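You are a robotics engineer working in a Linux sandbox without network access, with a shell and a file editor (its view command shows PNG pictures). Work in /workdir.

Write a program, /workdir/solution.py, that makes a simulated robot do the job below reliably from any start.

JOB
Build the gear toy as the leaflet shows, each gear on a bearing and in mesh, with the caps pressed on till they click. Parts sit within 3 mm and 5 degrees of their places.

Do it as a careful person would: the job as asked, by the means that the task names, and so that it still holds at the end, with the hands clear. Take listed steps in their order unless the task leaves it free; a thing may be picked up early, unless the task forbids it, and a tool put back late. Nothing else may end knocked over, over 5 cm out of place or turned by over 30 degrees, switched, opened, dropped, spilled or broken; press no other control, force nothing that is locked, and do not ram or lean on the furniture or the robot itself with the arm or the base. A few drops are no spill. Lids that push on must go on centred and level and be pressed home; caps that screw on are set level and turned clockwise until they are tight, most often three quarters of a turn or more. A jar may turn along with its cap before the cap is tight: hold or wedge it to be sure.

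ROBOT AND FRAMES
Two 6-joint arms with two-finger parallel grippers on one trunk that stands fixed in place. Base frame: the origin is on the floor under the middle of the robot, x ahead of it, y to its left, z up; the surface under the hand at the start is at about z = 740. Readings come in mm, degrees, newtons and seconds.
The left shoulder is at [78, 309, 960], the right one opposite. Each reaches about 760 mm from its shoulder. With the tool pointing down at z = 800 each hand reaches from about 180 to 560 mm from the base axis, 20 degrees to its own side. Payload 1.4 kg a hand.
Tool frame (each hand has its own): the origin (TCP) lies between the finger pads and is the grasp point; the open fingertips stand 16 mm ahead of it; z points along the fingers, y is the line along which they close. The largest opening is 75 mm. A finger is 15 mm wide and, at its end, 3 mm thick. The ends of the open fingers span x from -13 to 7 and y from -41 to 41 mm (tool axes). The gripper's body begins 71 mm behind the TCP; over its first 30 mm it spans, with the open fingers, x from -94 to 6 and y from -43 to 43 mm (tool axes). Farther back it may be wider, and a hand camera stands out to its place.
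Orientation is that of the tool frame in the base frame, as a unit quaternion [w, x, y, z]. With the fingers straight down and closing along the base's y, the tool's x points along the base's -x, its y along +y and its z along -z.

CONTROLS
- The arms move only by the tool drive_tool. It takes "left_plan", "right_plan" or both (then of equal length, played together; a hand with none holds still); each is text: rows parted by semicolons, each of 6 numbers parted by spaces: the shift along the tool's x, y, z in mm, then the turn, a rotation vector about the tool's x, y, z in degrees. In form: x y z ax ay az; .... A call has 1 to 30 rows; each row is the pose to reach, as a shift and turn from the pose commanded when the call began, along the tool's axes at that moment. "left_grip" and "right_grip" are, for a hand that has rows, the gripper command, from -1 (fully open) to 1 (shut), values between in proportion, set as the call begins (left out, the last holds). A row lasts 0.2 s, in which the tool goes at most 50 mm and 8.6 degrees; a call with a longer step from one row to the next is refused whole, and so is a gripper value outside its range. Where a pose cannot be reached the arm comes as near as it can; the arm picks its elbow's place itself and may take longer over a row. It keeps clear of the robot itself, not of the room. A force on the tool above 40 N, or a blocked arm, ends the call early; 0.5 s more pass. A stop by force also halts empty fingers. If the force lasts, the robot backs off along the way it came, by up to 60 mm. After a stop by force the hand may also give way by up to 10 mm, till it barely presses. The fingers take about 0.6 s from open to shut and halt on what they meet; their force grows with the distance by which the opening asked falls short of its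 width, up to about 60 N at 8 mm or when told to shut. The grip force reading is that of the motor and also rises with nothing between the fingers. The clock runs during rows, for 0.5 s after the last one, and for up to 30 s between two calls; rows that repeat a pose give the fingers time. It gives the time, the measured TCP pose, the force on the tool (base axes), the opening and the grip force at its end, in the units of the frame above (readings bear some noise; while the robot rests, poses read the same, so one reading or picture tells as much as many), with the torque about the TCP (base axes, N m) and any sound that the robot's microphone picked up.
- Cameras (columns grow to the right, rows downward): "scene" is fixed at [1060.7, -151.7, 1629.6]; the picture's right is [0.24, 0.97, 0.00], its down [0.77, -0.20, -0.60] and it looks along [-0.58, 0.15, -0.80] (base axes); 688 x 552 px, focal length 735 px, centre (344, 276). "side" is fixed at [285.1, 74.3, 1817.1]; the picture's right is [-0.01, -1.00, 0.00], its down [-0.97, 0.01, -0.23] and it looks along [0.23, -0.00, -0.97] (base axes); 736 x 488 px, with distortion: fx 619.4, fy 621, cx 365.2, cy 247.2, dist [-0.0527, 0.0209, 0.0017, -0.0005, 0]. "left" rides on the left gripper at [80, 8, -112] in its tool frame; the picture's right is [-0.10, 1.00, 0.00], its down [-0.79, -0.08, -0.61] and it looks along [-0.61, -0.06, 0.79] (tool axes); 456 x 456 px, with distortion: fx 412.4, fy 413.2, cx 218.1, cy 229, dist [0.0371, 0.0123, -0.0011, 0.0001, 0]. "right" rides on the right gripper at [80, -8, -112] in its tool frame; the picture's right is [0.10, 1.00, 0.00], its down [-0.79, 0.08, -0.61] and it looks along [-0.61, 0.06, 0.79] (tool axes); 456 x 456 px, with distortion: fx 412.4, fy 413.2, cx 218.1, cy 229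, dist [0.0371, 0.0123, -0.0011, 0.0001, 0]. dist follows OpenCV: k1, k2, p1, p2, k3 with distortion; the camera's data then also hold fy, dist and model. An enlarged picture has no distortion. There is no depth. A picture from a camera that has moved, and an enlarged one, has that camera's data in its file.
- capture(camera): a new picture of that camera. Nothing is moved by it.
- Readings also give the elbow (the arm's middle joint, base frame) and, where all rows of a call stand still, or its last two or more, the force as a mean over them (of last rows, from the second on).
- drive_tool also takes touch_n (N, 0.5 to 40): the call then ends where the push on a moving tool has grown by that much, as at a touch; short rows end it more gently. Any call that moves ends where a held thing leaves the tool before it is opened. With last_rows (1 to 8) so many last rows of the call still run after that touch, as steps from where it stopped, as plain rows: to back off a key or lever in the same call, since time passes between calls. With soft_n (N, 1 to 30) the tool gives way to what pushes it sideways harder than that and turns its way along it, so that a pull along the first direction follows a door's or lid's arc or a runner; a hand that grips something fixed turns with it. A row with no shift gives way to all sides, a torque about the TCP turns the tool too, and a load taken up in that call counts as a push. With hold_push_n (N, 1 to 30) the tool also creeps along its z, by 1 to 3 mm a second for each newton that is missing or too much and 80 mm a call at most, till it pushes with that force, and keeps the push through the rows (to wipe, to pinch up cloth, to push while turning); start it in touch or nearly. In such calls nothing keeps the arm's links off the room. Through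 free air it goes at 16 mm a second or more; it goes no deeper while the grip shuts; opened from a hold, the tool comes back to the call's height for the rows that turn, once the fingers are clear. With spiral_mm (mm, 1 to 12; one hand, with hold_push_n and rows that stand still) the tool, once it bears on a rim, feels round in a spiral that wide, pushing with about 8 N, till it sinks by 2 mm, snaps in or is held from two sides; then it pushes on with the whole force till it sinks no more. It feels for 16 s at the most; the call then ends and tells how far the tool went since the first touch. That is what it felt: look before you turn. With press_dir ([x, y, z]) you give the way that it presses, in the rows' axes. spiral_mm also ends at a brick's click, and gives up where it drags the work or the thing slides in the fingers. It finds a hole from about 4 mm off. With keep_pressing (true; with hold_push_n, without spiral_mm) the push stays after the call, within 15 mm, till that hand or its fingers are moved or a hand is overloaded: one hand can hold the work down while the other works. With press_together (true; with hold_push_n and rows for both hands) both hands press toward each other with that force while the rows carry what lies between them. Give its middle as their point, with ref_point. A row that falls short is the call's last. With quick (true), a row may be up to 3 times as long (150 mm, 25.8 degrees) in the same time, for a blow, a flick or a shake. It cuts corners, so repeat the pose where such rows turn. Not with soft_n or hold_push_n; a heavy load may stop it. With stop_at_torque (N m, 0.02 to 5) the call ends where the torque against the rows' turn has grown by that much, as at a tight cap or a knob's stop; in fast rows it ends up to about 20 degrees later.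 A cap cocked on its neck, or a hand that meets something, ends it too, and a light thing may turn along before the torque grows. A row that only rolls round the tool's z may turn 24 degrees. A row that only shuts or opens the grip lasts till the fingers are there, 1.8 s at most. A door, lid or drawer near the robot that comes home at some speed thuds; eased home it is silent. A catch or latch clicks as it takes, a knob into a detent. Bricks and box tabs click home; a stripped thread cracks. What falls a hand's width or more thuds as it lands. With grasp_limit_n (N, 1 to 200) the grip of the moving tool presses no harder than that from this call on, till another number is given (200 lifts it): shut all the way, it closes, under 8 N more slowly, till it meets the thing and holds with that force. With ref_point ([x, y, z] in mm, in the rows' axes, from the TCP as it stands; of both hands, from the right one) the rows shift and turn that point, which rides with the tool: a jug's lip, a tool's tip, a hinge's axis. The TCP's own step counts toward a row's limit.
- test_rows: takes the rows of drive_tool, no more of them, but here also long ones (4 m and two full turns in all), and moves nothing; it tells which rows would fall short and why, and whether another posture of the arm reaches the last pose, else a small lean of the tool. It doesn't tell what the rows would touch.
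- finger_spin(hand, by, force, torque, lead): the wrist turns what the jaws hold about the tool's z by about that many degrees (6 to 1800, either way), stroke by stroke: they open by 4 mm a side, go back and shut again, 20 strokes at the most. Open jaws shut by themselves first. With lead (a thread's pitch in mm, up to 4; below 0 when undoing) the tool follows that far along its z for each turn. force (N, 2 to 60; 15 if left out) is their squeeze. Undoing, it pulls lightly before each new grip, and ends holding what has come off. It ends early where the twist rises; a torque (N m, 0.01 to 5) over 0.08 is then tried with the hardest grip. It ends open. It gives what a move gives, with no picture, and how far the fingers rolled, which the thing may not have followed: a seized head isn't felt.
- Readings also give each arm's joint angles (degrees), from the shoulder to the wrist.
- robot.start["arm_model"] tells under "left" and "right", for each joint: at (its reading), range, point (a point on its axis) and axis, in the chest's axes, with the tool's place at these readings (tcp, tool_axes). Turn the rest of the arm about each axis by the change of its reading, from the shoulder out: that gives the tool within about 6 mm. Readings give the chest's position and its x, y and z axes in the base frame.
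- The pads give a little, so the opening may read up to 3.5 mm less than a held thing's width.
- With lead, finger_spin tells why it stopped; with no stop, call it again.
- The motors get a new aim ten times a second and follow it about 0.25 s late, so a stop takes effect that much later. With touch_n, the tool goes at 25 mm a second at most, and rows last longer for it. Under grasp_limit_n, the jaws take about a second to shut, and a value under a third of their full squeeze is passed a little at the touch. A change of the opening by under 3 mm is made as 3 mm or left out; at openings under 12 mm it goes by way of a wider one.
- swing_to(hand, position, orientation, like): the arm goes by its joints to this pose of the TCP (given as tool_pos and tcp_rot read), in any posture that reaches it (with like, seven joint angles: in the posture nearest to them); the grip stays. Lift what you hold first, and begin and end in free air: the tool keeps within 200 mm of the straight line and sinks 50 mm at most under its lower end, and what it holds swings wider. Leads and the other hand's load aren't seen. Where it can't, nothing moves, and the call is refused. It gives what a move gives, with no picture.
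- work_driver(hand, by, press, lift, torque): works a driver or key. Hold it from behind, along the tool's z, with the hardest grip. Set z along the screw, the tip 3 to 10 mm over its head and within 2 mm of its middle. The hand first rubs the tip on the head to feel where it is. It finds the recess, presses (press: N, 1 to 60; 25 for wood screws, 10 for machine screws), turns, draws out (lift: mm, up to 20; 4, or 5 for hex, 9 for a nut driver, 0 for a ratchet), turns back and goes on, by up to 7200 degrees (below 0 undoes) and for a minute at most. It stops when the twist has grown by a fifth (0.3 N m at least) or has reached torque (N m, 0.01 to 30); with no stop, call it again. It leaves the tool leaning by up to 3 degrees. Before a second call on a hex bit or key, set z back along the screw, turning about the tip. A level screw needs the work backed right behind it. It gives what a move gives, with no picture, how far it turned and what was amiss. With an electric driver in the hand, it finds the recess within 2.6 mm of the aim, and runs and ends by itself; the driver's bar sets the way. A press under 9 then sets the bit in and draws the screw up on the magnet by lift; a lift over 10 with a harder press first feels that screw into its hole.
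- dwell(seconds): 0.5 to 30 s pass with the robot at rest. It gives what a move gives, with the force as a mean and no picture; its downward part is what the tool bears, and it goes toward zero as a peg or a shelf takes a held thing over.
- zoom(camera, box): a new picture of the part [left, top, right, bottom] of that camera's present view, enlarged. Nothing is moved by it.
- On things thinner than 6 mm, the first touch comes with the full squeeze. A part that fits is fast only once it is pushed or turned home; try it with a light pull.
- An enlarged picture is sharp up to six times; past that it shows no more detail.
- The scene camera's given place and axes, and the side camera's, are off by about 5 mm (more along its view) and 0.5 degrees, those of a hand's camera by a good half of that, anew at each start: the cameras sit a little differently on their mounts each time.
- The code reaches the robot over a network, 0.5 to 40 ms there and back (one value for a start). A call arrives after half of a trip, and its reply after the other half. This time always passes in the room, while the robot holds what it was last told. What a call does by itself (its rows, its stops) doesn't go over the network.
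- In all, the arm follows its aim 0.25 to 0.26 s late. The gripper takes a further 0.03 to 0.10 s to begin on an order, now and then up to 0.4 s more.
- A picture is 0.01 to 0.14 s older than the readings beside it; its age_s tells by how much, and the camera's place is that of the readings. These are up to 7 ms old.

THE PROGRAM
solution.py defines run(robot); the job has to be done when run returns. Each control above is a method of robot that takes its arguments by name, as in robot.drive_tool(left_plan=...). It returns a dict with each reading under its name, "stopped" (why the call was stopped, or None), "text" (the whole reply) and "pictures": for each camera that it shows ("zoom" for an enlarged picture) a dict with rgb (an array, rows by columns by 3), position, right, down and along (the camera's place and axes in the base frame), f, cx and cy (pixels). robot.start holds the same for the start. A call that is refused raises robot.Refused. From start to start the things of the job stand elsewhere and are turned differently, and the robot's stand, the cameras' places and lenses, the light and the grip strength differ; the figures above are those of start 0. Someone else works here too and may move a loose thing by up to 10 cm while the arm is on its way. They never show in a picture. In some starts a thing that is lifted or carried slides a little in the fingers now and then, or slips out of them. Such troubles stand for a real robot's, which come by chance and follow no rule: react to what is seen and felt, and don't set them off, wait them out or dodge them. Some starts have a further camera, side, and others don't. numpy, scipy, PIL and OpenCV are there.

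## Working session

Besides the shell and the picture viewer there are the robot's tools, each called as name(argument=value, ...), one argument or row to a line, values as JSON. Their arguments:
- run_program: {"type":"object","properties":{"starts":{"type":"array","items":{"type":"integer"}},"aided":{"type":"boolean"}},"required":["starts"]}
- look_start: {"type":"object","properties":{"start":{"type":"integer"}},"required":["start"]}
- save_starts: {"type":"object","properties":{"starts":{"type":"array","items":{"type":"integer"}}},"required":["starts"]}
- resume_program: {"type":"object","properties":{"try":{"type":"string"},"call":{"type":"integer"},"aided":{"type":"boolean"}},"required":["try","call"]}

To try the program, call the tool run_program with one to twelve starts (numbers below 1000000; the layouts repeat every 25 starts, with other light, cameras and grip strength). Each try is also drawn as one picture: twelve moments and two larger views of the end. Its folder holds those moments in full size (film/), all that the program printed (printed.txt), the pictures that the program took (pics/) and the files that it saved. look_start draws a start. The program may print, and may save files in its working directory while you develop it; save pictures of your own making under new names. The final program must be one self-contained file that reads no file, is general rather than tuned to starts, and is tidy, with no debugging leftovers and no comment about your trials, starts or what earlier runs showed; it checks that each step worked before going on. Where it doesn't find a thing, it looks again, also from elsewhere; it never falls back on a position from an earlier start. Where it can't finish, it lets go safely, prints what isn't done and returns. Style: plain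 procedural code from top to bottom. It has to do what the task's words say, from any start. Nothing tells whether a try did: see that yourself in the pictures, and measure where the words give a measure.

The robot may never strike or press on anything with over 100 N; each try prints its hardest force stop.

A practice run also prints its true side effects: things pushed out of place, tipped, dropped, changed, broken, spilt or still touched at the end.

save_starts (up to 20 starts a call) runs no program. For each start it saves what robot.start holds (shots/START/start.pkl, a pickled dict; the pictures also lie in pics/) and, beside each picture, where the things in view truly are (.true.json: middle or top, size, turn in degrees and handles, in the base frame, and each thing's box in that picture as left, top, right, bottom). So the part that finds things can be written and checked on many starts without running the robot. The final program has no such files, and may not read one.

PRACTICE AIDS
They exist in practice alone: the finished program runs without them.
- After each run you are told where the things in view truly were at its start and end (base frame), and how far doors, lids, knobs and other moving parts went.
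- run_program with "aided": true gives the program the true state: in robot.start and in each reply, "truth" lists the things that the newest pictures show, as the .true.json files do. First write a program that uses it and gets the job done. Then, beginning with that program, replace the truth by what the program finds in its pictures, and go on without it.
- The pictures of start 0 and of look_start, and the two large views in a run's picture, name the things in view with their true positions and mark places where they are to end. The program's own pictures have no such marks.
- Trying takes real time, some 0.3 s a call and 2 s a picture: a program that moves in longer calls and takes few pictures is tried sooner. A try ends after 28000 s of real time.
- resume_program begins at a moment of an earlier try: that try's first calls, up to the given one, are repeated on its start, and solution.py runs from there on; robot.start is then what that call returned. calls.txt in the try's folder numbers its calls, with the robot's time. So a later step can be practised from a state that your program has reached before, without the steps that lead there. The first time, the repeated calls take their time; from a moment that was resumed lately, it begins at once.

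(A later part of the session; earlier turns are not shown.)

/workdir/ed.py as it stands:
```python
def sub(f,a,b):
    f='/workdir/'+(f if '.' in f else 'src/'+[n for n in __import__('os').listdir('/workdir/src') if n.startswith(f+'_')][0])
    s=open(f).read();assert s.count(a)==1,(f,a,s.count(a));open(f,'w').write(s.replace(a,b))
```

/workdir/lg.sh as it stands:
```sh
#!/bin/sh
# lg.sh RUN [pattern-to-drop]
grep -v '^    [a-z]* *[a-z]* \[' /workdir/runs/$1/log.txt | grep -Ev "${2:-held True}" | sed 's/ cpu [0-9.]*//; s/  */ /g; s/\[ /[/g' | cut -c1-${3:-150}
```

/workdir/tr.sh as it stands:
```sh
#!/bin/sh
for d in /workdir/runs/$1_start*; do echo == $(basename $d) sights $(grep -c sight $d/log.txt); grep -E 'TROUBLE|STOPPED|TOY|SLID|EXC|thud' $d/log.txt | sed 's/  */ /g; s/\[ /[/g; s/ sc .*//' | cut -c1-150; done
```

```bash
cd /workdir; ./tr.sh 038; grep -h CAL runs/038*/log.txt | sed 's/.*res//'; grep -h BASE runs/038_start17/log.txt | cut -c1-120
```

```text
== 038_start17 sights 89
[126 152s p52] STOPPED stopped in row 4 (left hand): the held thing left the tool; the commanded pose is now the measured one
[131 157s p53] TOY [582.5 119.2 749.3] -126.87
[131 157s p53] SLID [-9.3 -47.4 0. ]
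[145 179s p55] TOY [582.8 58.6 749.3] -162.2
[145 179s p55] SLID [-24.2 -39.7 0. ]
[164 207s p57] TOY [553.6 33.8 749.3] -162.87
[164 207s p57] SLID [-31.4 -19.3 0. ]
[175 224s p58] TROUBLE the left arm did not get where it was sent (11 mm short) at draw_base > slide_base > move
[181 232s p59] TOY [550.8 33.4 749.3] -163.09
[195 253s p61] TOY [521.1 29.5 749.3] -161.89
[195 253s p61] SLID [-30.8 -3.4 0. ]
[418 504s p117] TROUBLE the bearing is not where it was at advance > pick
[424 512s p118] TOY [521.3 32.5 749.3] -161.62
== 038_start19 sights 66
[128 148s p56] TOY [504. 3.7 749.3] -88.97
[128 148s p56] SLID [-38.4 -0.2 0. ]
[143 173s p58] TOY [461.3 -0.6 749.3] -92.88
[143 173s p58] SLID [-44. -3.7 0. ]
== 038_start20 sights 66
[125 147s p52] TOY [508.1 86.5 749.8] -83.76
[125 147s p52] SLID [-43.1 -22. 0. ]
[141 165s p54] TOY [473.7 62. 749.8] -80.82
[141 165s p54] SLID [-38.1 -26.5 0. ]
[511 535s p162] TROUBLE the red gear is not where it was at advance > pick
[517 547s p163] TOY [475.6 65.4 749.8] -80.67
== 038_start21 sights 69
[125 152s p52] TOY [515. -29.8 749.4] -88.25
[125 152s p52] SLID [-42.1 21.2 0. ]
[141 178s p54] TOY [485.9 -12.3 749.4] -93.83
[141 178s p54] SLID [-45. 19.8 0. ]
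[326 368s p106] STOPPED stopped in row 2 (right hand): the held thing left the tool; the commanded pose is now the measured one
== 038_start22 sights 68
[127 148s p52] TOY [566.9 -5.6 749.1] 81.17
[127 148s p52] SLID [-48.5 5.8 0. ]
[142 170s p54] TOY [525.1 -1.3 749.1] 79.97
[142 170s p54] SLID [-48.4 7.8 0. ]
[156 193s p56] TOY [511.4 5.6 749.1] 84.83
[156 193s p56] SLID [-27.6 5.7 0. ]
[172 217s p58] TOY [461.7 9.5 749.1] 84.05
[172 217s p58] SLID [-51.4 4.4 0. ]
[702 733s p217] STOPPED stopped in row 4 (left hand): the held thing left the tool; the commanded pose is now the measured one
[702 733s p217] TROUBLE the left arm did not get where it was sent (stopped in row 4 (left hand): the held thing left the tool; the commanded pose is 
[707 739s p218] TOY [465.1 7.7 749.1] 83.62
== 038_start23 sights 65
[125 145s p55] TOY [522.8 1.6 749.4] -86.92
[125 145s p55] SLID [-38.5 3.7 0. ]
[140 169s p57] TOY [482.8 0.3 749.4] -89.7
[140 169s p57] SLID [-42.8 -1.6 0. ]
== 038_start24 sights 70
[125 147s p53] TOY [487.3 19.8 749.8] -88.56
[125 147s p53] SLID [-39.5 2.2 0. ]
[140 165s p55] TOY [448.8 21. 749.8] -86.36
[140 165s p55] SLID [-37.3 0.2 0. ]
 [17.1  2.6  2.4  2.2  2.1] [9, 11]
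 [2.6 2.5 2.1 2.  1.7] [10, 10]
 [3.3 2.7 2.5 2.  1.9] [9, 10]
 [3.4 2.9 2.5 2.5 2.3] [10, 9]
 [4.  3.6 2.8 2.2 2.2] [10, 9]
 [3.8 3.6 3.4 3.4 2.3] [10, 10]
 [3.1 3.1 2.9 2.8 2.3] [10, 10]
[116 136s p51] BASE [537.1 189.8 749.3] -86.72 goal [500.    0.  749.3] mat [532.   -4.  749.3]
[131 157s p53] BASE [582.5 119.2 749.3] -126.87 goal [510.    0.  749.3] mat [532.   -4.  749.3]
[145 179s p55] BASE [582.8  58.6 749.3] -162.2 goal [520.   20.  749.3] mat [532.   -4.  749.3]
[164 207s p57] BASE [553.6  33.8 749.3] -162.87 goal [520.   30.  749.3] mat [532.   -4.  749.3]
[181 232s p59] BASE [550.8  33.4 749.3] -163.09 goal [520.   30.  749.3] mat [532.   -4.  749.3]
[195 253s p61] BASE [521.1  29.5 749.3] -161.89 goal [521.1  29.5 749.3] mat [532.   -4.  749.3]
[195 253s p61] BASE [521.1  29.5 749.3] -161.89 goal [521.1  29.5 749.3] mat [532.   -4.  749.3]
[195 253s p61] BASE [521.1  29.5 749.3] -161.89 goal [521.1  29.5 749.3] mat [532.   -4.  749.3]
[195 253s p61] BASE [521.1  29.5 749.3] -161.89 goal [521.1  29.5 749.3] mat [532.   -4.  749.3]
```

View /workdir/runs/038_start17/film.png

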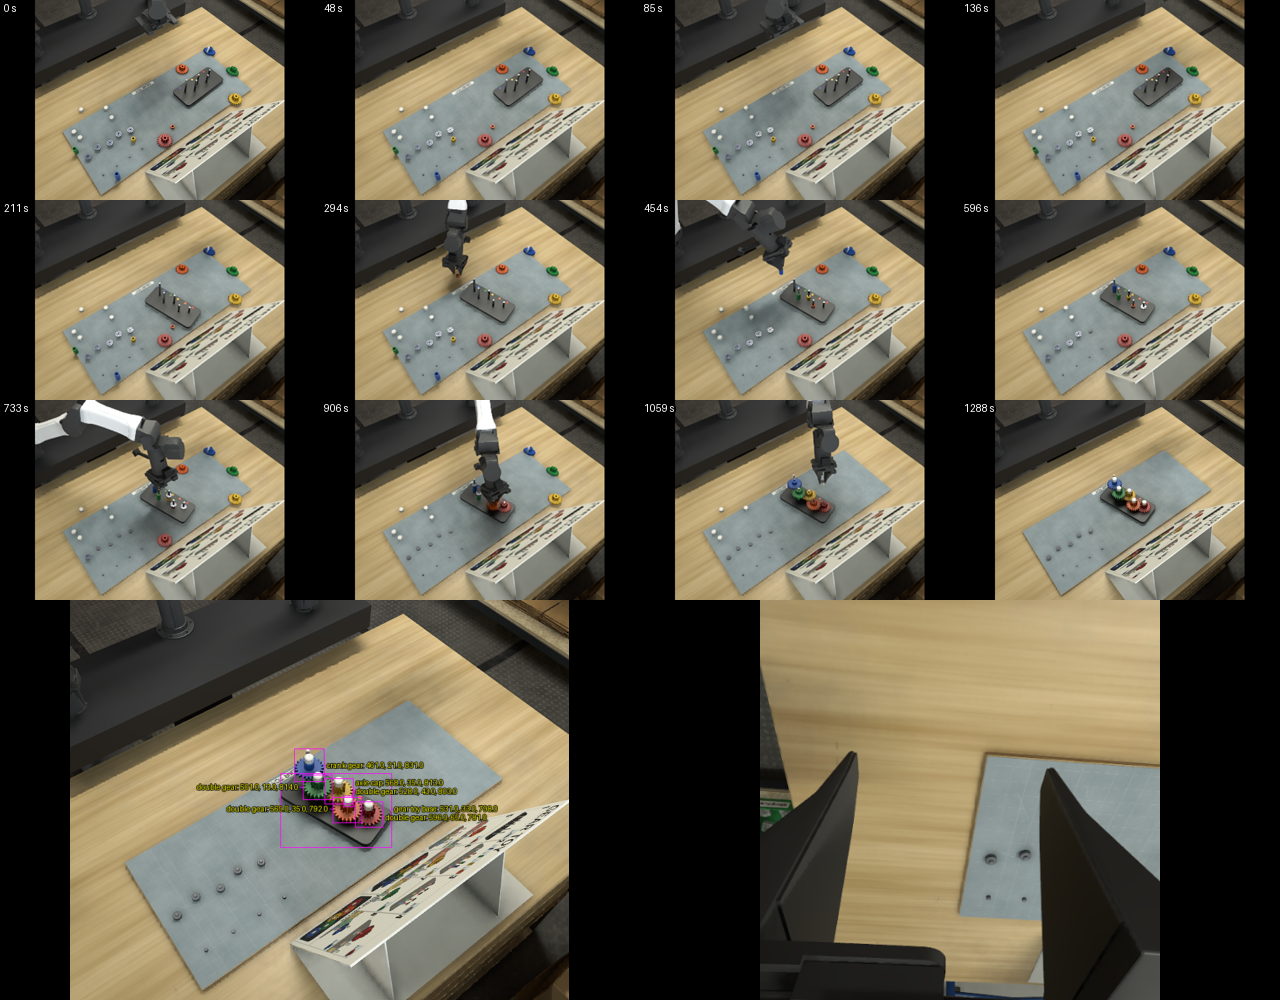

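```bash
cd /workdir; python3 - <<'E'
from ed import sub
sub('k','''    places = np.array([start[:3, 3]] + [(x, y, start[2, 3]) for x in range(440, 601, 10) for y in range(-200, 201, 10)])
''','''    places = start[:3, 3] + [(-back, aside, 0) for back in range(0, 200, 10) for aside in range(-140, 141, 10) if abs(aside) <= 0.7 * back]
''')
sub('k','''    """The handiest pose well inside the mat to which the base can slide without touching anything, if that is worth it."""''',
'''    """The handiest pose well inside the mat to which the base can be drawn without touching anything, if that is worth it."""''')
E
./lg.sh 038_start17 | sed -n '/p11[6-9]\]/p;/p12[0-4]\]/p' | grep -v -E 'sight|PRINT' | cut -c1-130; echo; ./lg.sh 038_start22 | sed -n '/p21[5-9]\]/p;/p22[0-6]\]/p' | grep -v -E 'sight|PRINT' | cut -c1-130;  for s in 17 19 20 21 22 23 24; do echo $s $(grep -c 'heard: snap' runs/038_start$s/log.txt) $(grep -c SEAT runs/038_start$s/log.txt) $(grep -c 'picked True' runs/038_start$s/log.txt)  $(grep -c 'picked False' runs/038_start$s/log.txt); done; grep -h -B3 -A1 'SEAT' runs/03[678]*/log.txt | grep -E 'SEAT.*rise (-?[1-9]|0\.[7-9])' | cut -c1-140
```

```text
[412 492s p116] identify [319.6 40.7 746.7] ['bearing'] -> bearing [321.3 41.2 743.9] lean 1 m 0.84
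[412 492s p116] PLAN bearing [321.3 41.2 743.9] lean 1 m 0.84 left [318.7 44.5 759.8] yaw -53 pitch 25 goal seat
[418 504s p117] look 0.0 from plan [-0.3 -21.6 6.1] lean 1 
[418 504s p117] TROUBLE the bearing is not where it was at advance > pick
[424 512s p118] TOY [521.3 32.5 749.3] -161.62 sc 0.15 0.00
[427 514s p120] identify [348. -42. 758.3] ['cap', 'bearing'] -> bearing [354.6 -50.1 743.9] lean 1 m 0.87
[428 514s p121] identify [391. 48. 758.3] ['cap', 'bearing'] -> cap [395.7 45.4 758.5] lean 89 m 0.25
[428 514s p121] SURVEY missing [] 
[428 514s p121] PLAN bearing [354.6 -50.1 743.9] lean 1 m 0.87 right [352.1 -50.7 759.6] yaw 15 pitch 15 goal (0, 180)
[433 524s p122] look 0.83 from plan [-3.4 0. -1.2] lean 0 
[439 530s p123] picked True bearing [351.2 -50. 743.8] lean 0 m 0.87 w 20.5 G [2.1 -0.2 14.4]
[445 537s p124] identify [320.4 41.2 744.2] ['bearing'] -> bearing [321.2 41.6 743.9] lean 0 m 0.85
[445 537s p124] PLAN bearing [321.2 41.6 743.9] lean 0 m 0.85 left [319.3 46.2 759.7] yaw -68 pitch 30 goal seat

[691 718s p215] SEAT green gear rise -0.14 felt 0.34 spin 1.2 sc 0.71 0.57 base [466.4 6.1 751.2] 83
[691 718s p215] CHECKPOINT 13 real 1254
[691 718s p215] PLAN blue gear [361.3 297.5 757.9] lean 10 m 0.91 left [358.1 295. 772.8] yaw 75 pitch 18 goal seat
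[695 725s p216] look 0.89 from plan [0. 0.6 3.6] lean 10 
[701 731s p217] picked True blue gear [361.3 298.1 757.8] lean 10 m 0.91 w 19.7 G [1.8 0.1 13.2]
[702 733s p217] STOPPED stopped in row 4 (left hand): the held thing left the tool; the commanded pose is now the measured one
[702 733s p217] TROUBLE the left arm did not get where it was sent (stopped in row 4 (left hand): the held thing left the tool; th
[707 739s p218] TOY [465.1 7.7 749.1] 83.62 sc 0.58 0.70
[710 743s p220] identify [361.5 300.8 758.1] ['blue gear'] -> blue gear [364.4 298.5 758.1] lean 10 m 0.90
[710 743s p220] SURVEY missing [] 
[710 743s p220] PLAN blue gear [364.4 298.5 758.1] lean 10 m 0.90 left [361.3 301. 773.1] yaw -82 pitch 16 goal seat
[713 749s p221] look 0.87 from plan [0.8 -1.7 3.7] lean 10 
[719 755s p222] picked True blue gear [365.1 296.7 758.1] lean 10 m 0.90 w 19.7 G [2.1 0.1 14.5]
17 5 19 28 0
19 5 19 24 1
20 5 20 20 4
21 5 20 23 2
22 5 20 23 1
23 5 19 24 2
24 5 19 21 2
[298 304s p104]  SEAT bearing rise 1.1 felt -4.03 spin -0.0 sc 0.80 0.83 base [493.9 -57.8 749.8] 77
[459 499s p138]  SEAT bearing rise 1.96 felt -0.47 spin 0.1 sc 0.81 0.87 base [451.9 112.6 748.6] -82
[341 356s p122]  SEAT bearing rise 1.59 felt 1.01 spin -0.0 sc 0.82 0.89 base [484.6  11.2 750.2] -70
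[512 523s p174]  SEAT red gear rise 1.22 felt 1.98 spin 0.0 sc 0.81 0.57 base [486.1   5.1 749.9] -70
[358 415s p118]  SEAT bearing rise 1.03 felt -0.05 spin -0.1 sc 0.82 0.88 base [461.9  -2.1 748.5] -93
[343 370s p115]  SEAT bearing rise 2.28 felt -0.88 spin 0.1 sc 0.84 0.91 base [474.9  66.4 751.8] -81
[366 401s p120]  SEAT bearing rise 1.98 felt 0.54 spin 0.0 sc 0.81 0.89 base [486.7 -12.2 748.8] -94
[391 436s p121]  SEAT bearing rise 3.41 felt 0.41 spin -0.0 sc 0.80 0.81 base [465.5  10.4 750.9] 84
[370 384s p121]  SEAT bearing rise 1.2 felt 0.87 spin 0.0 sc 0.83 0.89 base [450.2  24.  749.4] -86
[561 560s p183]  SEAT red gear rise 0.72 felt 2.18 spin -0.0 sc 0.73 0.52 base [452.5  23.2 750. ] -86
```

```bash
cd /workdir && ls && wc -l src/*.py && cat build.sh && cat tr.sh
```

```text
__pycache__
b2.pkl
build.sh
bundle.py
bundle2.py
cal.pkl
devlib.py
ed.py
exp1.py
exp2.py
exp3.py
exp4.py
exp5.py
exp6.py
full.py
id.pkl
kin.py
lg.sh
m1.png
m2.png
mont.py
pics
recs.py
runs
sag.pkl
shapes.py
shots
show.py
slips.py
solution.py
sp.pkl
src
start0
t1.py
t10.py
t11.py
t12.py
t13.py
t14.py
t15.py
t16.py
t17.py
t18.py
t19.py
t2.py
t20.py
t21.py
t22.py
t23.py
t24.py
t25.py
t26.py
t27.py
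t28.py
t29.py
t3.py
t30.py
t31.py
t32.py
t33.py
t34.py
t35.py
t36.py
t37.py
t38.py
t4.py
t5.py
t6.py
t7.py
t8.py
t9.py
t_id.py
t_plan.py
t_sag.py
t_sag2.py
t_slide.py
tr.sh
vis.py
x_drag.py
x_lag.py
   85 src/a_math.py
   76 src/b_arm.py
  159 src/c_shapes.py
  188 src/d_vision.py
  156 src/e_motion.py
  135 src/f_calibrate.py
  268 src/g_survey.py
  250 src/h_plan.py
  105 src/i_handle.py
  168 src/j_thread.py
   83 src/k_base.py
   91 src/l_job.py
 1764 total
#!/bin/sh
cd /workdir && cat src/*.py "$@" > solution.py && python3 -c "import solution"
#!/bin/sh
for d in /workdir/runs/$1_start*; do echo == $(basename $d) sights $(grep -c sight $d/log.txt); grep -E 'TROUBLE|STOPPED|TOY|SLID|EXC|thud' $d/log.txt | sed 's/  */ /g; s/\[ /[/g; s/ sc .*//' | cut -c1-150; done
```

```bash
cd /workdir && cat src/a_*.py src/b_*.py src/c_*.py src/d_*.py
```

```text
"""Builds the gear toy: spacers, bearings, gears and caps go onto the five axles in the leaflet's order."""
import cv2
import numpy as np
from scipy.ndimage import distance_transform_edt
from scipy.optimize import least_squares
from scipy.spatial import ConvexHull
from scipy.spatial.transform import Rotation

cv2.setNumThreads(1)
inv = np.linalg.inv
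norm = np.linalg.norm
UP = np.array([0.0, 0.0, 1.0])
HANDS = ("right", "left")


# ---------------------------------------------------------------- poses (4 x 4, mm and degrees)

def turn(vector):
    return Rotation.from_rotvec(np.radians(np.asarray(vector, float))).as_matrix()


def turn_of(R):
    return np.degrees(Rotation.from_matrix(R).as_rotvec())


def euler(order, *angles):
    """Turns about the named axes, each riding on the one before; the angles may be arrays."""
    R = np.eye(3)
    for name, angle in zip(order, angles):
        K, a = np.cross(np.eye(3), np.eye(3)["XYZ".index(name)]), np.radians(angle)[..., None, None]
        R = R @ (np.eye(3) + np.sin(a) * K + (1 - np.cos(a)) * (K @ K))
    return R


def pose(p=(0, 0, 0), R=np.eye(3)):
    p = np.asarray(p, float)
    T = np.zeros(np.broadcast_shapes(p.shape[:-1], R.shape[:-2]) + (4, 4))
    T[..., :3, :3], T[..., :3, 3], T[..., 3, 3] = R, p, 1
    return T


def apply(T, P):
    return np.asarray(P, float) @ np.swapaxes(T[..., :3, :3], -1, -2) + (T[:3, 3] if T.ndim == 2 else T[:, None, :3, 3])


def unit(v):
    return v / np.maximum(norm(v, axis=-1, keepdims=True), 1e-9)


def wrap(angle, period=360.0):
    return (angle + period / 2) % period - period / 2


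def nudged(T, x):
    """T shifted by x[:3] and turned about its origin by x[3:], both along the base's axes."""
    return pose(T[:3, 3] + x[:3], turn(x[3:]) @ T[:3, :3])


def shifted(T, d):
    return pose(T[..., :3, 3] + d, T[..., :3, :3])


def offset(T, T0):
    return np.concatenate([T[..., :3, 3] - T0[..., :3, 3], turn_of(T[..., :3, :3] @ np.swapaxes(T0[..., :3, :3], -1, -2))], -1)


def turn_between(a, b):
    """The least rotation that takes the unit vector a to b."""
    axis = np.cross(a, b)
    return turn(unit(axis) * np.degrees(np.arctan2(norm(axis), a @ b)))


def heading(v):
    return np.degrees(np.arctan2(v[..., 1], v[..., 0]))


def lean(T):
    return np.degrees(np.arccos(np.clip(T[..., 2, 2], -1, 1)))


def facing(yaw, pitch, roll=0.0):
    """Tool orientation: straight down at pitch 0; a positive pitch swings the fingers out toward the heading yaw."""
    return euler("ZYZ", yaw, 180.0 - np.asarray(pitch), roll)


# ---------------------------------------------------------------- the arms' geometry

LINK_TO_TOOL = np.array([[0.0, 0, 1], [0, 1, 0], [-1, 0, 0]])
USED_JOINTS = [0, 1, 3, 4, 5, 6]
SAG = np.array([(0, 0.4, 0, 0, 0, 0), (0, 0.22, 0.3, 0, 0, 0), (0, 0, 0, 1.0, 0, 0)])


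def arm_from_model(start, hand):
    """Link lengths and limits, with the joints counted as: swing, three bends (downward), side bend, roll."""
    model, chest = start["arm_model"][hand], np.array(start["chest position"], float)
    at, span, point, axis = (np.array(model[k], float)[USED_JOINTS] for k in ("at", "range", "point", "axis"))
    point += chest
    tool = pose(model["tcp"] + chest, Rotation.from_matrix(np.array(model["tool_axes"]).T).as_matrix())
    wrist = point[4] + axis[4] * ((point[5] - point[4]) @ axis[4])
    arm = dict(hand=hand, foot=np.r_[point[0, :2], point[1, 2]], shoulder=norm(point[1, :2] - point[0, :2]),
               links=norm(np.diff([point[1], point[2], point[3], wrist], axis=0), axis=1),
               tip=(tool[:3, 3] - wrist) @ tool[:3, :3], limits=np.tile([-360.0, 360.0], (6, 1)))
    q = inverse(arm, tool)[0]
    side = euler("ZY", q[0], q[1:4].sum())
    arm["sign"] = np.sign((axis * [UP, side[:, 1], side[:, 1], side[:, 1], side[:, 2], tool[:3, 2]]).sum(1))
    arm["zero"] = q - arm["sign"] * at
    arm["limits"] = np.sort(span * arm["sign"][:, None] + arm["zero"][:, None], axis=1)
    return arm


def forward(arm, q):
    bends = np.radians(np.cumsum(q[..., 1:4], -1))
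    out, swing = arm["shoulder"] + np.cos(bends) @ arm["links"], np.radians(q[..., 0])
    wrist = arm["foot"] + np.stack([out * np.cos(swing), out * np.sin(swing), -np.sin(bends) @ arm["links"]], -1)
    R = euler("Z", q[..., 0]) @ euler("YZX", q[..., 1:4].sum(-1), q[..., 4], q[..., 5]) @ LINK_TO_TOOL
    return pose(wrist + R @ arm["tip"], R)


def inverse(arm, T):
    """Joint angles for tool poses, and the margin (mm of reach or degrees of a joint) that they leave."""
    wrist = T[..., :3, 3] - T[..., :3, :3] @ arm["tip"] - arm["foot"]
    swing = heading(wrist)
    M = euler("Z", -swing) @ T[..., :3, :3] @ LINK_TO_TOOL.T
    last = np.arctan2(-M[..., 2, 0], M[..., 0, 0])
    a, b, c = arm["links"]
    out, down = norm(wrist[..., :2], axis=-1) - arm["shoulder"] - c * np.cos(last), -wrist[..., 2] - c * np.sin(last)
    span = np.hypot(out, down)
    elbow = np.arccos(np.clip((span ** 2 - a * a - b * b) / (2 * a * b), -1, 1))
    first = np.arctan2(down, out) - np.arctan2(b * np.sin(elbow), a + b * np.cos(elbow))
    q = np.stack([swing, *np.degrees([first, elbow, last - first - elbow, np.arcsin(np.clip(M[..., 1, 0], -1, 1)),
                                      np.arctan2(-M[..., 1, 2], M[..., 1, 1])])], -1)
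    return q, np.minimum(a + b - span, np.minimum(q - arm["limits"][:, 0], arm["limits"][:, 1] - q).min(-1))


def bent(arm, q, elbow):
    """The joint angles q brought inside their ranges, with the elbow bent by at least so many degrees."""
    q = q + np.maximum(elbow - q[..., 2:3], 0) * (0, -0.5, 1, -0.5, 0, 0)
    return np.clip(q, arm["limits"][:, 0] + 1, arm["limits"][:, 1] - 1)


def joint_errors(arm, q):
    """How far the joints are off their readings q: each has an offset and gives under the links' weight."""
    return arm["error"][:6] + (np.cos(np.radians(np.cumsum(q[..., 1:4], -1))) - (0.5, 0.9, 0)) @ SAG


def truly(arm, T):
    """Where the tool really is when the motors read T."""
    q = inverse(arm, T)[0]
    return shifted(forward(arm, q + joint_errors(arm, q)), arm["error"][6:])


def as_read(arm, T):
    """What the motors read when the tool really is at T."""
    q = inverse(arm, shifted(T, -arm["error"][6:]))[0]
    return forward(arm, q - joint_errors(arm, q - joint_errors(arm, q)))


def reach_margin(arm, T):
    return np.minimum(inverse(arm, shifted(T, -arm["error"][6:]))[1], inverse(arm, as_read(arm, T))[1])


# ---------------------------------------------------------------- the shapes of the toy and of the hand
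# A shape lists its edges as rings (x, y, radius, z, weight), tubes (x, y, radius, z0, z1, weight) and
# lines (from, to, weight), and what blocks the view as solids (x, y, radius, z0, z1) and convex hulls.

COLOURS = ("red", "orange", "yellow", "green", "blue")
STEP = 11.0
AXLES = np.array([((i - 2) * 35.5, 10.25 if i % 2 else -10.25, 54.0 + STEP * i) for i in range(5)])
PLATE_TOP, COLLAR_TOP, MAT_THICKNESS = 15.65, 17.5, 9.0
PLATE = np.array([(sx * 96.3 + 13.7 * np.cos(a), sy * 36.3 + 13.7 * np.sin(a))
                  for k, (sx, sy) in enumerate([(1, 1), (-1, 1), (-1, -1), (1, -1)])
                  for a in np.radians(90 * k + np.linspace(0, 90, 4))])
PLATE_SIZE, MAT_SIZE = np.ptp(PLATE, axis=0), np.array([300.0, 740.0])
WHEEL_PITCH, PINION_PITCH = 360 / 22, 360 / 10
HANDLE = (19.3, 0.0, 24.6)


def hull(points):
    return np.unique(ConvexHull(points).equations.round(5), axis=0)


def base_shape():
    shape = dict(rings=[], tubes=[], lines=[], solids=[])
    for x, y, top in AXLES:
        shape["rings"] += [(x, -40.0, 5.04, PLATE_TOP + 0.1, 1.5), (x, y, 2.73, top, 1.5), (x, y, 3.97, top - 1.94, 1),
                           (x, y, 7.9, COLLAR_TOP, 0.5)]
        shape["tubes"] += [(x, y, 3.97, COLLAR_TOP, top - 1.94, 1)]
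        shape["solids"] += [(x, y, 3.97, PLATE_TOP, top - 1.94), (x, y, 2.73, PLATE_TOP, top), (x, -40.0, 5.04, 0, PLATE_TOP)]
    levels = ((PLATE - 0.94 * np.sign(PLATE), PLATE_TOP, 0.4), (PLATE, PLATE_TOP - 0.94, 0.4), (PLATE, 7.0, 1))
    shape["lines"] = [((*p, z), (*q, z), weight) for outline, z, weight in levels for p, q in zip(outline, np.roll(outline, 1, 0))]
    shape["hulls"] = [hull([(*p, z) for outline, z, _ in levels for p in outline])]
    return shape


def spacer_shape(height):
    h = height / 2
    rings = [(0, 0, r, side * (h - drop), weight) for side in (-1, 1)
             for r, drop, weight in ((8, 0.45, 1.2), (7.6, 0, 0.8), (5, 0, 1), (4.1, 0.9, 0.4))]
    return dict(rings=rings, tubes=[(0, 0, 8, 0.45 - h, h - 0.45, 2)], solids=[(0, 0, 8, 0.8 - h, h - 0.8)])


def bearing_shape():
    rings = [(0, 0, r, side * z, weight) for side in (-1, 1)
             for r, z, weight in ((11, 3.0, 1), (8.83, 3.47, 1), (5.94, 3.09, 1), (4.04, 3.49, 0.7))]
    return dict(rings=rings, tubes=[(0, 0, 11, -3.0, 3.0, 1.5)], solids=[(0, 0, 11, -3.0, 3.0)])


def cap_shape():
    return dict(rings=[(0, 0, 9, -6.7, 1), (0, 0, 9, 5, 1), (0, 0, 7, 7, 1), (0, 0, 4.1, -6.8, 1.5)],
                tubes=[(0, 0, 9, -6.7, 5, 1.5)], solids=[(0, 0, 9, -6.7, 5), (0, 0, 7, 0, 7)])


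def teeth(count, profile, low, high):
    """Edges of a ring of teeth; the profile gives (radius, half width) from the root to the tip."""
    lines = []
    for R in euler("Z", np.arange(count) * 360 / count):
        for side in (-1, 1):
            flank = [R @ (r, side * w, high) for r, w in profile]
            lines += [(p, q, 1) for p, q in zip(flank, flank[1:])]
        lines.append((R @ (profile[-1][0], 0, low), R @ (profile[-1][0], 0, high), 0.5))
    return lines


def wheel_shape():
    return dict(rings=[(0, 0, 24.15, -5, 1), (0, 0, 4.24, 12.08, 2)], solids=[(0, 0, 25.5, -13, -5.1), (0, 0, 9, -13, 12)],
                lines=teeth(22, [(24.15, 2.09), (27.1, 1.59), (29.5, 0.56)], -12.24, -5))


def gear_shape(crank):
    shape = wheel_shape()
    if crank:
        x, y, top = HANDLE
        shape["rings"] += [(0, 0, 10.36, 12.5, 1), (0, 0, 10.36, -5, 0.5), (x, y, 4.44, top - 1.5, 1), (x, y, 2.96, top, 1),
                           (x, y, 3.47, -5, 1)]
        shape["tubes"] = [(0, 0, 10.36, -5, 12.5, 1), (x, y, 4.44, top - 13, top - 1.5, 1), (x, y, 3.47, -5, 7, 1)]
        shape["solids"] += [(0, 0, 10.36, -13, 12), (x, y, 3.47, -5, top), (x, y, 4.44, top - 13, top - 1.5)]
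    else:
        shape["lines"] += teeth(10, [(9, 0.47), (12.16, 0.49), (14.6, 0.25)], -5, 12.78)
        shape["rings"] += [(0, 0, 9, 13, 1)]
        shape["solids"] += [(0, 0, 12, -13, 9)]
    return shape


def make_kinds():
    """For each kind of part: its size, the width that the fingers take it by and how far down they may reach."""
    kinds = {"bearing": dict(sort="bearing", colour=None, radius=11.0, height=7.0, grip=22.0, depth=7.5, shape=bearing_shape()),
             "cap": dict(sort="cap", colour=None, radius=9.0, height=14.0, grip=18.0, depth=10.5, shape=cap_shape())}
    for i, colour in enumerate(COLOURS):
        kinds[colour + " gear"] = dict(sort="gear", colour=colour, radius=29.5, height=26.0, grip=20.7 if i == 4 else 29.2,
                                       depth=15.0, shape=gear_shape(i == 4), crank=i == 4)
        if i:
            kinds[colour + " spacer"] = dict(sort="spacer", colour=colour, radius=7.9, height=STEP * i, grip=15.8, depth=17.0,
                                             shape=spacer_shape(STEP * i))
    for name, kind in kinds.items():
        kind.update(name=name, bulk=[(0, 0, kind["radius"], -kind["height"] / 2, kind["height"] / 2)])
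        if kind["sort"] == "gear":
            kind["bulk"] = [(0, 0, 29.5, -13, -5), (0, 0, kind["grip"] / 2, -5, 13)] + [(*HANDLE[:2], 4.5, -5, HANDLE[2])] * kind["crank"]
    return kinds


def bulk_points(solids, T):
    """For each of the solids, points round its two ends."""
    ring = euler("Z", np.arange(0, 360, 22.5))[:, :, 0]
    return [apply(T, np.concatenate([r * ring + (x, y, z) for z in ends])) for x, y, r, *ends in solids]


def toy_shape(fitted):
    """The base with the parts that are on it. Of the gears, which may turn, only the hubs' edges count."""
    shape = {key: list(items) for key, items in BASE_SHAPE.items()}
    for part in fitted:
        own = dict(part["shape"], lines=[])
        if part["sort"] == "gear":
            own = dict(solids=part["bulk"], rings=[ring for ring in own["rings"] if ring[0] == 0 and ring[3] > 0])
        for key, items in own.items():
            for x, y, r, *rest in items:
                heights = 1 if key == "rings" else 2
                shape[key].append((*apply(part["seat"], (x, y, 0))[:2], r, *np.add(rest[:heights], part["seat"][2, 3]), *rest[heights:]))
    return shape


def finger_outline(width):
    """The edges of the fingers as the hand's camera sees them, in the tool frame."""
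    edges = [((6.2, 3.47, 11.6), (6.2, 7.6, -11.4), 1), ((6.2, 7.6, -11.4), (6.2, 21.8, -45.3), 1),
             ((6.2, 0, 15.7), (6.2, 2.74, 15.7), 4), ((4.2, 0, 15.7), (-6.8, 0.07, 15.7), 1),
             ((-6.8, 0.07, 15.7), (-20.8, 0.25, -0.3), 1), ((-20.8, 0.25, -0.3), (-40.8, 1.56, -25.3), 1)]
    return dict(lines=[(*(np.add([p, q], (0, width / 2, 0)) * (1, side, 1)), weight) for p, q, weight in edges for side in (-1, 1)])


def finger_pieces(width):
    levels = [(-6, 3.2, 16), (-29, 7.6, -11), (-47, 16, -31), (-66, 22, -46), (-95, 24.5, -53)]
    slices = [np.array([(x, width / 2 + y, z) for x in (front, 7) for y in (0, thick)]) for front, thick, z in levels]
    return [np.r_[a, b] * (1, side, 1) for a, b in zip(slices, slices[1:]) for side in (-1, 1)]


def box(xs, ys, zs):
    return np.array([(x, y, z) for z in zs for x in xs for y in ys], float)


def hand_shape(width):
    pieces = finger_pieces(width) + [box((-95, 7), (-65, 65), (-53, -90))]
    return dict(hulls=[hull(piece) for piece in pieces])


def hand_points(width):
    """Points all over the fingers, the gripper's body and its camera, in the tool frame."""
    pieces = [(piece, (4, 1, 5)) for piece in finger_pieces(width)[:2]] + [(piece, (6, 2, 3)) for piece in finger_pieces(width)[2:]]
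    pieces += [(box((-95, 7), (-45, 45), (-56, -88)), (9, 8, 2)), (box((7, 72), (-20, 20), (-116, -128)), (6, 4, 2)),
               (box((72, 100), (-22, 22), (-106, -135)), (4, 5, 3))]
    points = []
    for corners, counts in pieces:
        u, v, w = (np.linspace([1, 0], [0, 1], max(n, 2)) for n in counts)
        points.append(np.einsum("ka,ib,jc,abcd->kijd", w, u, v, corners.reshape(2, 2, 2, 3)).reshape(-1, 3))
    return np.unique(np.concatenate(points).round(1), axis=0)


BASE_SHAPE, WHEEL_SHAPE = base_shape(), wheel_shape()
MAT_SHAPE = dict(hulls=[hull(box(*np.outer(MAT_SIZE, (-0.5, 0.5)), (-MAT_THICKNESS, 0)))])
KINDS = make_kinds()


# ---------------------------------------------------------------- fitting shapes to the edges in pictures

def project(view, P):
    X = (np.asarray(P, float) - view["T"][:3, 3]) @ view["T"][:3, :3]
    return X[..., :2] / np.maximum(X[..., 2:], 1.0) * view["f"] + view["centre"]


def ray(view, uv):
    d = (np.asarray(uv, float) - view["centre"]) / view["f"]
    return unit(np.concatenate([d, np.ones(d.shape[:-1] + (1,))], -1) @ view["T"][:3, :3].T)


def on_level(view, P, z):
    """The point at height z that lies on the line of sight through P."""
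    eye = view["T"][:3, 3]
    return eye + (P - eye) * (z - eye[2]) / (P[2] - eye[2])


def lookup(image, uv):
    return cv2.remap(image, uv.astype(np.float32), None, cv2.INTER_LINEAR, borderMode=cv2.BORDER_CONSTANT)


def edge_field(view, blur):
    """Edges as vectors at twice their angle, in units of the picture's grain."""
    if blur not in view["fields"]:
        lab = cv2.GaussianBlur(cv2.cvtColor(view["rgb"].astype(np.float32) / 255, cv2.COLOR_RGB2Lab), (0, 0), blur)
        gx, gy = cv2.Sobel(lab, cv2.CV_32F, 1, 0, scale=1 / 8), cv2.Sobel(lab, cv2.CV_32F, 0, 1, scale=1 / 8)
        c, s = (cv2.transform(a, np.float32([[1, 0.6, 0.6]])) for a in (gx * gx - gy * gy, 2 * gx * gy))
        size = np.sqrt(np.hypot(c, s)) + 1e-6
        grain = max(2 * float(np.percentile(size[::3, ::3], 30)), 0.5 / blur)
        view["fields"][blur] = np.dstack([c, s]) / (size * grain)[..., None]
    return view["fields"][blur]


def doubled(normal):
    return np.c_[normal[:, 0] ** 2 - normal[:, 1] ** 2, 2 * normal[:, 0] * normal[:, 1]]


def strength(view, blur, uv, normal, steps):
    """The strength of edges that run across the normals, at the given steps along them."""
    v = lookup(edge_field(view, blur), uv[:, None] + steps[None, :, None] * normal[:, None])
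    return np.maximum((v * doubled(normal)[:, None]).sum(2), 0) ** 2 / (np.hypot(v[..., 0], v[..., 1]) + 1e-6)


def squash(g):
    return g * g / (g * g + 4.0)


def edge_points(shape, eye, spacing):
    """Points on a shape's edges, with their directions and weights."""
    found, lines = [], list(shape.get("lines", ()))
    for x, y, r, z, weight in shape.get("rings", ()):
        n = int(np.clip(2 * np.pi * r / spacing, 10, 100))
        a = (np.arange(n) + 0.5) * 2 * np.pi / n
        found.append(np.stack(np.broadcast_arrays(x + r * np.cos(a), y + r * np.sin(a), z, -np.sin(a), np.cos(a), 0, weight), 1))
    for x, y, r, z0, z1, weight in shape.get("tubes", ()):
        distance = np.hypot(eye[0] - x, eye[1] - y)
        if distance > 1.5 * r:
            for a in np.arctan2(eye[1] - y, eye[0] - x) + np.array([-1, 1]) * np.arccos(r / distance):
                lines.append((*((x + r * np.cos(a), y + r * np.sin(a), z) for z in (z0, z1)), weight))
    if lines:
        p, q, weight = (np.array(column, float) for column in zip(*lines))
        length = norm(q - p, axis=1)
        n = np.clip(length / spacing, 1, 60).astype(int)
        i = np.repeat(np.arange(len(n)), n)
        t = (np.arange(n.sum()) - (np.cumsum(n) - n)[i] + 0.5) / n[i]
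        found.append(np.c_[p[i] + t[:, None] * (q - p)[i], unit(q - p)[i], (weight * np.minimum(1, length / spacing))[i]])
    return np.concatenate(found)


def hidden(shape, T, grow, P, eye):
    """Which of the points P the shape, placed at T and grown by a margin, hides from the eye."""
    P, eye = apply(inv(T), P), apply(inv(T), eye)
    D = np.where(np.abs(eye - P) < 1e-6, 1e-6, eye - P)
    blocked = np.zeros(len(P), bool)
    if "solids" in shape:
        x, y, r, z0, z1 = np.array(shape["solids"], float).T[:, :, None]
        u, v = P[:, 0] - x, P[:, 1] - y
        a, b = D[:, 0] ** 2 + D[:, 1] ** 2, u * D[:, 0] + v * D[:, 1]
        root = np.sqrt(np.maximum(b * b - a * (u * u + v * v - (r + grow) ** 2), 0))
        t0, t1 = (z0 - grow - P[:, 2]) / D[:, 2], (z1 + grow - P[:, 2]) / D[:, 2]
        enter, leave = np.maximum((-b - root) / a, np.minimum(t0, t1)), np.minimum((-b + root) / a, np.maximum(t0, t1))
        blocked |= (np.maximum(enter, 0) < np.minimum(leave, 1)).any(0)
    for planes in shape.get("hulls", ()):
        slope = planes[:, :3] @ D.T + 1e-9
        t = (grow - planes[:, :3] @ P.T - planes[:, 3:]) / slope
        blocked |= np.where(slope < 0, t, 0).max(0) < np.where(slope > 0, t, 1).min(0).clip(None, 1)
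    return blocked


def in_sight(view, P, others=()):
    eye, uv = view["T"][:3, 3], project(view, P)
    seen = ((P - eye) @ view["T"][:3, 2] > 20) & (uv > 3).all(1) & (uv < np.array(view["rgb"].shape[1::-1]) - 4).all(1)
    for other in (*view["blockers"], *others):
        seen[seen] = ~hidden(*other, P[seen], eye)
    return seen


def visible_edges(view, shape, T, others=()):
    eye = view["T"][:3, 3]
    edges = edge_points(shape, apply(inv(T), eye), 5.0 * max(norm(T[:3, 3] - eye), 60) / view["f"])
    P = apply(T, edges[:, :3])
    across = np.abs((edges[:, 3:6] @ T[:3, :3].T * unit(P - eye)).sum(1)) < 0.99
    return edges[across & in_sight(view, P, [(shape, T, -0.12), *others])]


def edges_in_picture(view, T, edges):
    P = apply(T, edges[:, :3])
    uv = project(view, P)
    along = unit(project(view, P + 0.1 * edges[:, 3:6] @ T[:3, :3].T) - uv)
    return P, uv, np.c_[-along[:, 1], along[:, 0]]


def edge_score(view, T, edges):
    """The share of the edges that the picture bears out, 0 to 1."""
    if len(edges) < 8:
        return 0.0
    blur = view["blur"]
    g = strength(view, blur, *edges_in_picture(view, T, edges)[1:], blur * np.array([-0.8, 0, 0.8, -3.5, 3.5]))
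    on, off = g[:, :3].max(1), g[:, 3:].mean(1)
    return float(np.average(squash(on) * np.clip(1.5 * (1 - off / (on + 1e-6)), 0, 1), weights=edges[:, 6]))


def best_shifts(view, shape, T, reach, others=(), count=2):
    """(score, pose) of the best matches when the shape is slid across the picture by up to reach mm."""
    edges, eye = visible_edges(view, shape, T, others), view["T"][:3, 3]
    if len(edges) < 12:
        return []
    if "coarse" not in view:
        field = cv2.resize(edge_field(view, 2.4), None, fx=0.5, fy=0.5, interpolation=cv2.INTER_AREA)
        size = norm(field, axis=2, keepdims=True) + 1e-6
        view["coarse"] = field / size * squash(size)
    pad = int(np.clip(reach * view["f"] / norm(T[:3, 3] - eye) / 2, 2, 90))
    _, uv, normal = edges_in_picture(view, T, edges)
    ij = (uv / 2 + 0.25).astype(int)
    low, high = ij.min(0), ij.max(0) + 1
    template = np.zeros((high[1] - low[1], high[0] - low[0], 2), np.float32)
    np.add.at(template, (ij[:, 1] - low[1], ij[:, 0] - low[0]), doubled(normal) * edges[:, 6:] / edges[:, 6].sum())
    field = cv2.copyMakeBorder(view["coarse"], pad, pad, pad, pad, cv2.BORDER_CONSTANT)
    scores = cv2.matchTemplate(np.ascontiguousarray(field[low[1]:high[1] + 2 * pad, low[0]:high[0] + 2 * pad]), template, cv2.TM_CCORR)
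    rows, cols = np.nonzero(scores == cv2.dilate(scores, np.ones((5, 5), np.uint8)))
    middle, found = project(view, T[:3, 3]), []
    for k in np.argsort(-scores[rows, cols])[:count]:
        R = turn_between(ray(view, middle), ray(view, middle + 2 * (np.array([cols[k], rows[k]]) - pad)))
        found.append((float(scores[rows[k], cols[k]]), pose(eye + R @ (T[:3, 3] - eye), T[:3, :3])))
    return found


def match_edges(view, T, edges, width):
    """For each edge point: the distance in pixels to the nearest edge seen, its weight, and its slope by the pose."""
    P, uv, normal = edges_in_picture(view, T, edges)
    steps = np.arange(-np.ceil(width) - 1, np.ceil(width) + 1.5)
    g = strength(view, view["blur"] if width < 5 else 1.6, uv, normal, steps)
    before, here, after = g[:, :-2], g[:, 1:-1], g[:, 2:]
    merit = ((here >= before) & (here > after)) * np.sqrt(here) * squash(here) * np.exp(-2 * (steps[1:-1] / width) ** 2)
    best = np.arange(len(g)), merit.argmax(1)
    before, here, after, found = before[best], here[best], after[best], merit[best] > 0
    miss = steps[1:-1][best[1]] + 0.5 * (before - after) / np.minimum(before - 2 * here + after, -1e-6)
    X = (P - view["T"][:3, 3]) @ view["T"][:3, :3]
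    slope = np.c_[normal, -(normal * X[:, :2]).sum(1) / X[:, 2]] * (view["f"] / X[:, 2:]) @ view["T"][:3, :3].T
    return miss * found, edges[:, 6] * squash(here) * found, np.c_[slope, np.radians(np.cross(P - T[:3, 3], slope))]


def refine(views, shape, T, prior, sigma, others=(), widths=(10, 7, 5, 3, 2.5, 2)):
    """Pulls the pose T onto the edges, held to the pose prior within sigma. Returns pose, score and information."""
    info = held = np.diag(1 / np.square(sigma, dtype=float))
    for width in widths:
        edges = [visible_edges(view, shape, T, others) for view in views]
        matches = [match_edges(view, T, e, width) for view, e in zip(views, edges) if len(e) >= 8]
        if not matches:
            return T, 0.0, held
        miss, weight, slope = (np.concatenate(column) for column in zip(*matches))
        step = np.zeros(6)
        for scale in (width / 2, width / 3, width / 4, width / 4):
            robust = weight / (1 + ((miss - slope @ step) / scale) ** 2) ** 2 / max(width / 2, 1) ** 2
            info = slope.T @ (slope * robust[:, None]) + held
            step = np.linalg.solve(info, slope.T @ (robust * miss) + held @ offset(prior, T))
        T = nudged(T, step)
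    return T, float(np.average([edge_score(v, T, e) for v, e in zip(views, edges)], weights=[len(e) + 1e-6 for e in edges])), info


def search(view, shape, guesses, reach, sigma, others=(), tries=3, widths=(10, 7, 5, 3, 2.5, 2)):
    """The best fit that starts from any of the guessed poses, each slid by up to reach mm."""
    starts = sorted((s for T in guesses for s in best_shifts(view, shape, T, reach, others, max(1, tries // len(guesses)))), key=lambda s: -s[0])
    fits = [refine([view], shape, T, T, sigma, others, widths) for _, T in starts[:tries]]
    return max(fits, key=lambda fit: fit[1], default=(guesses[0], 0.0, np.eye(6)))
```

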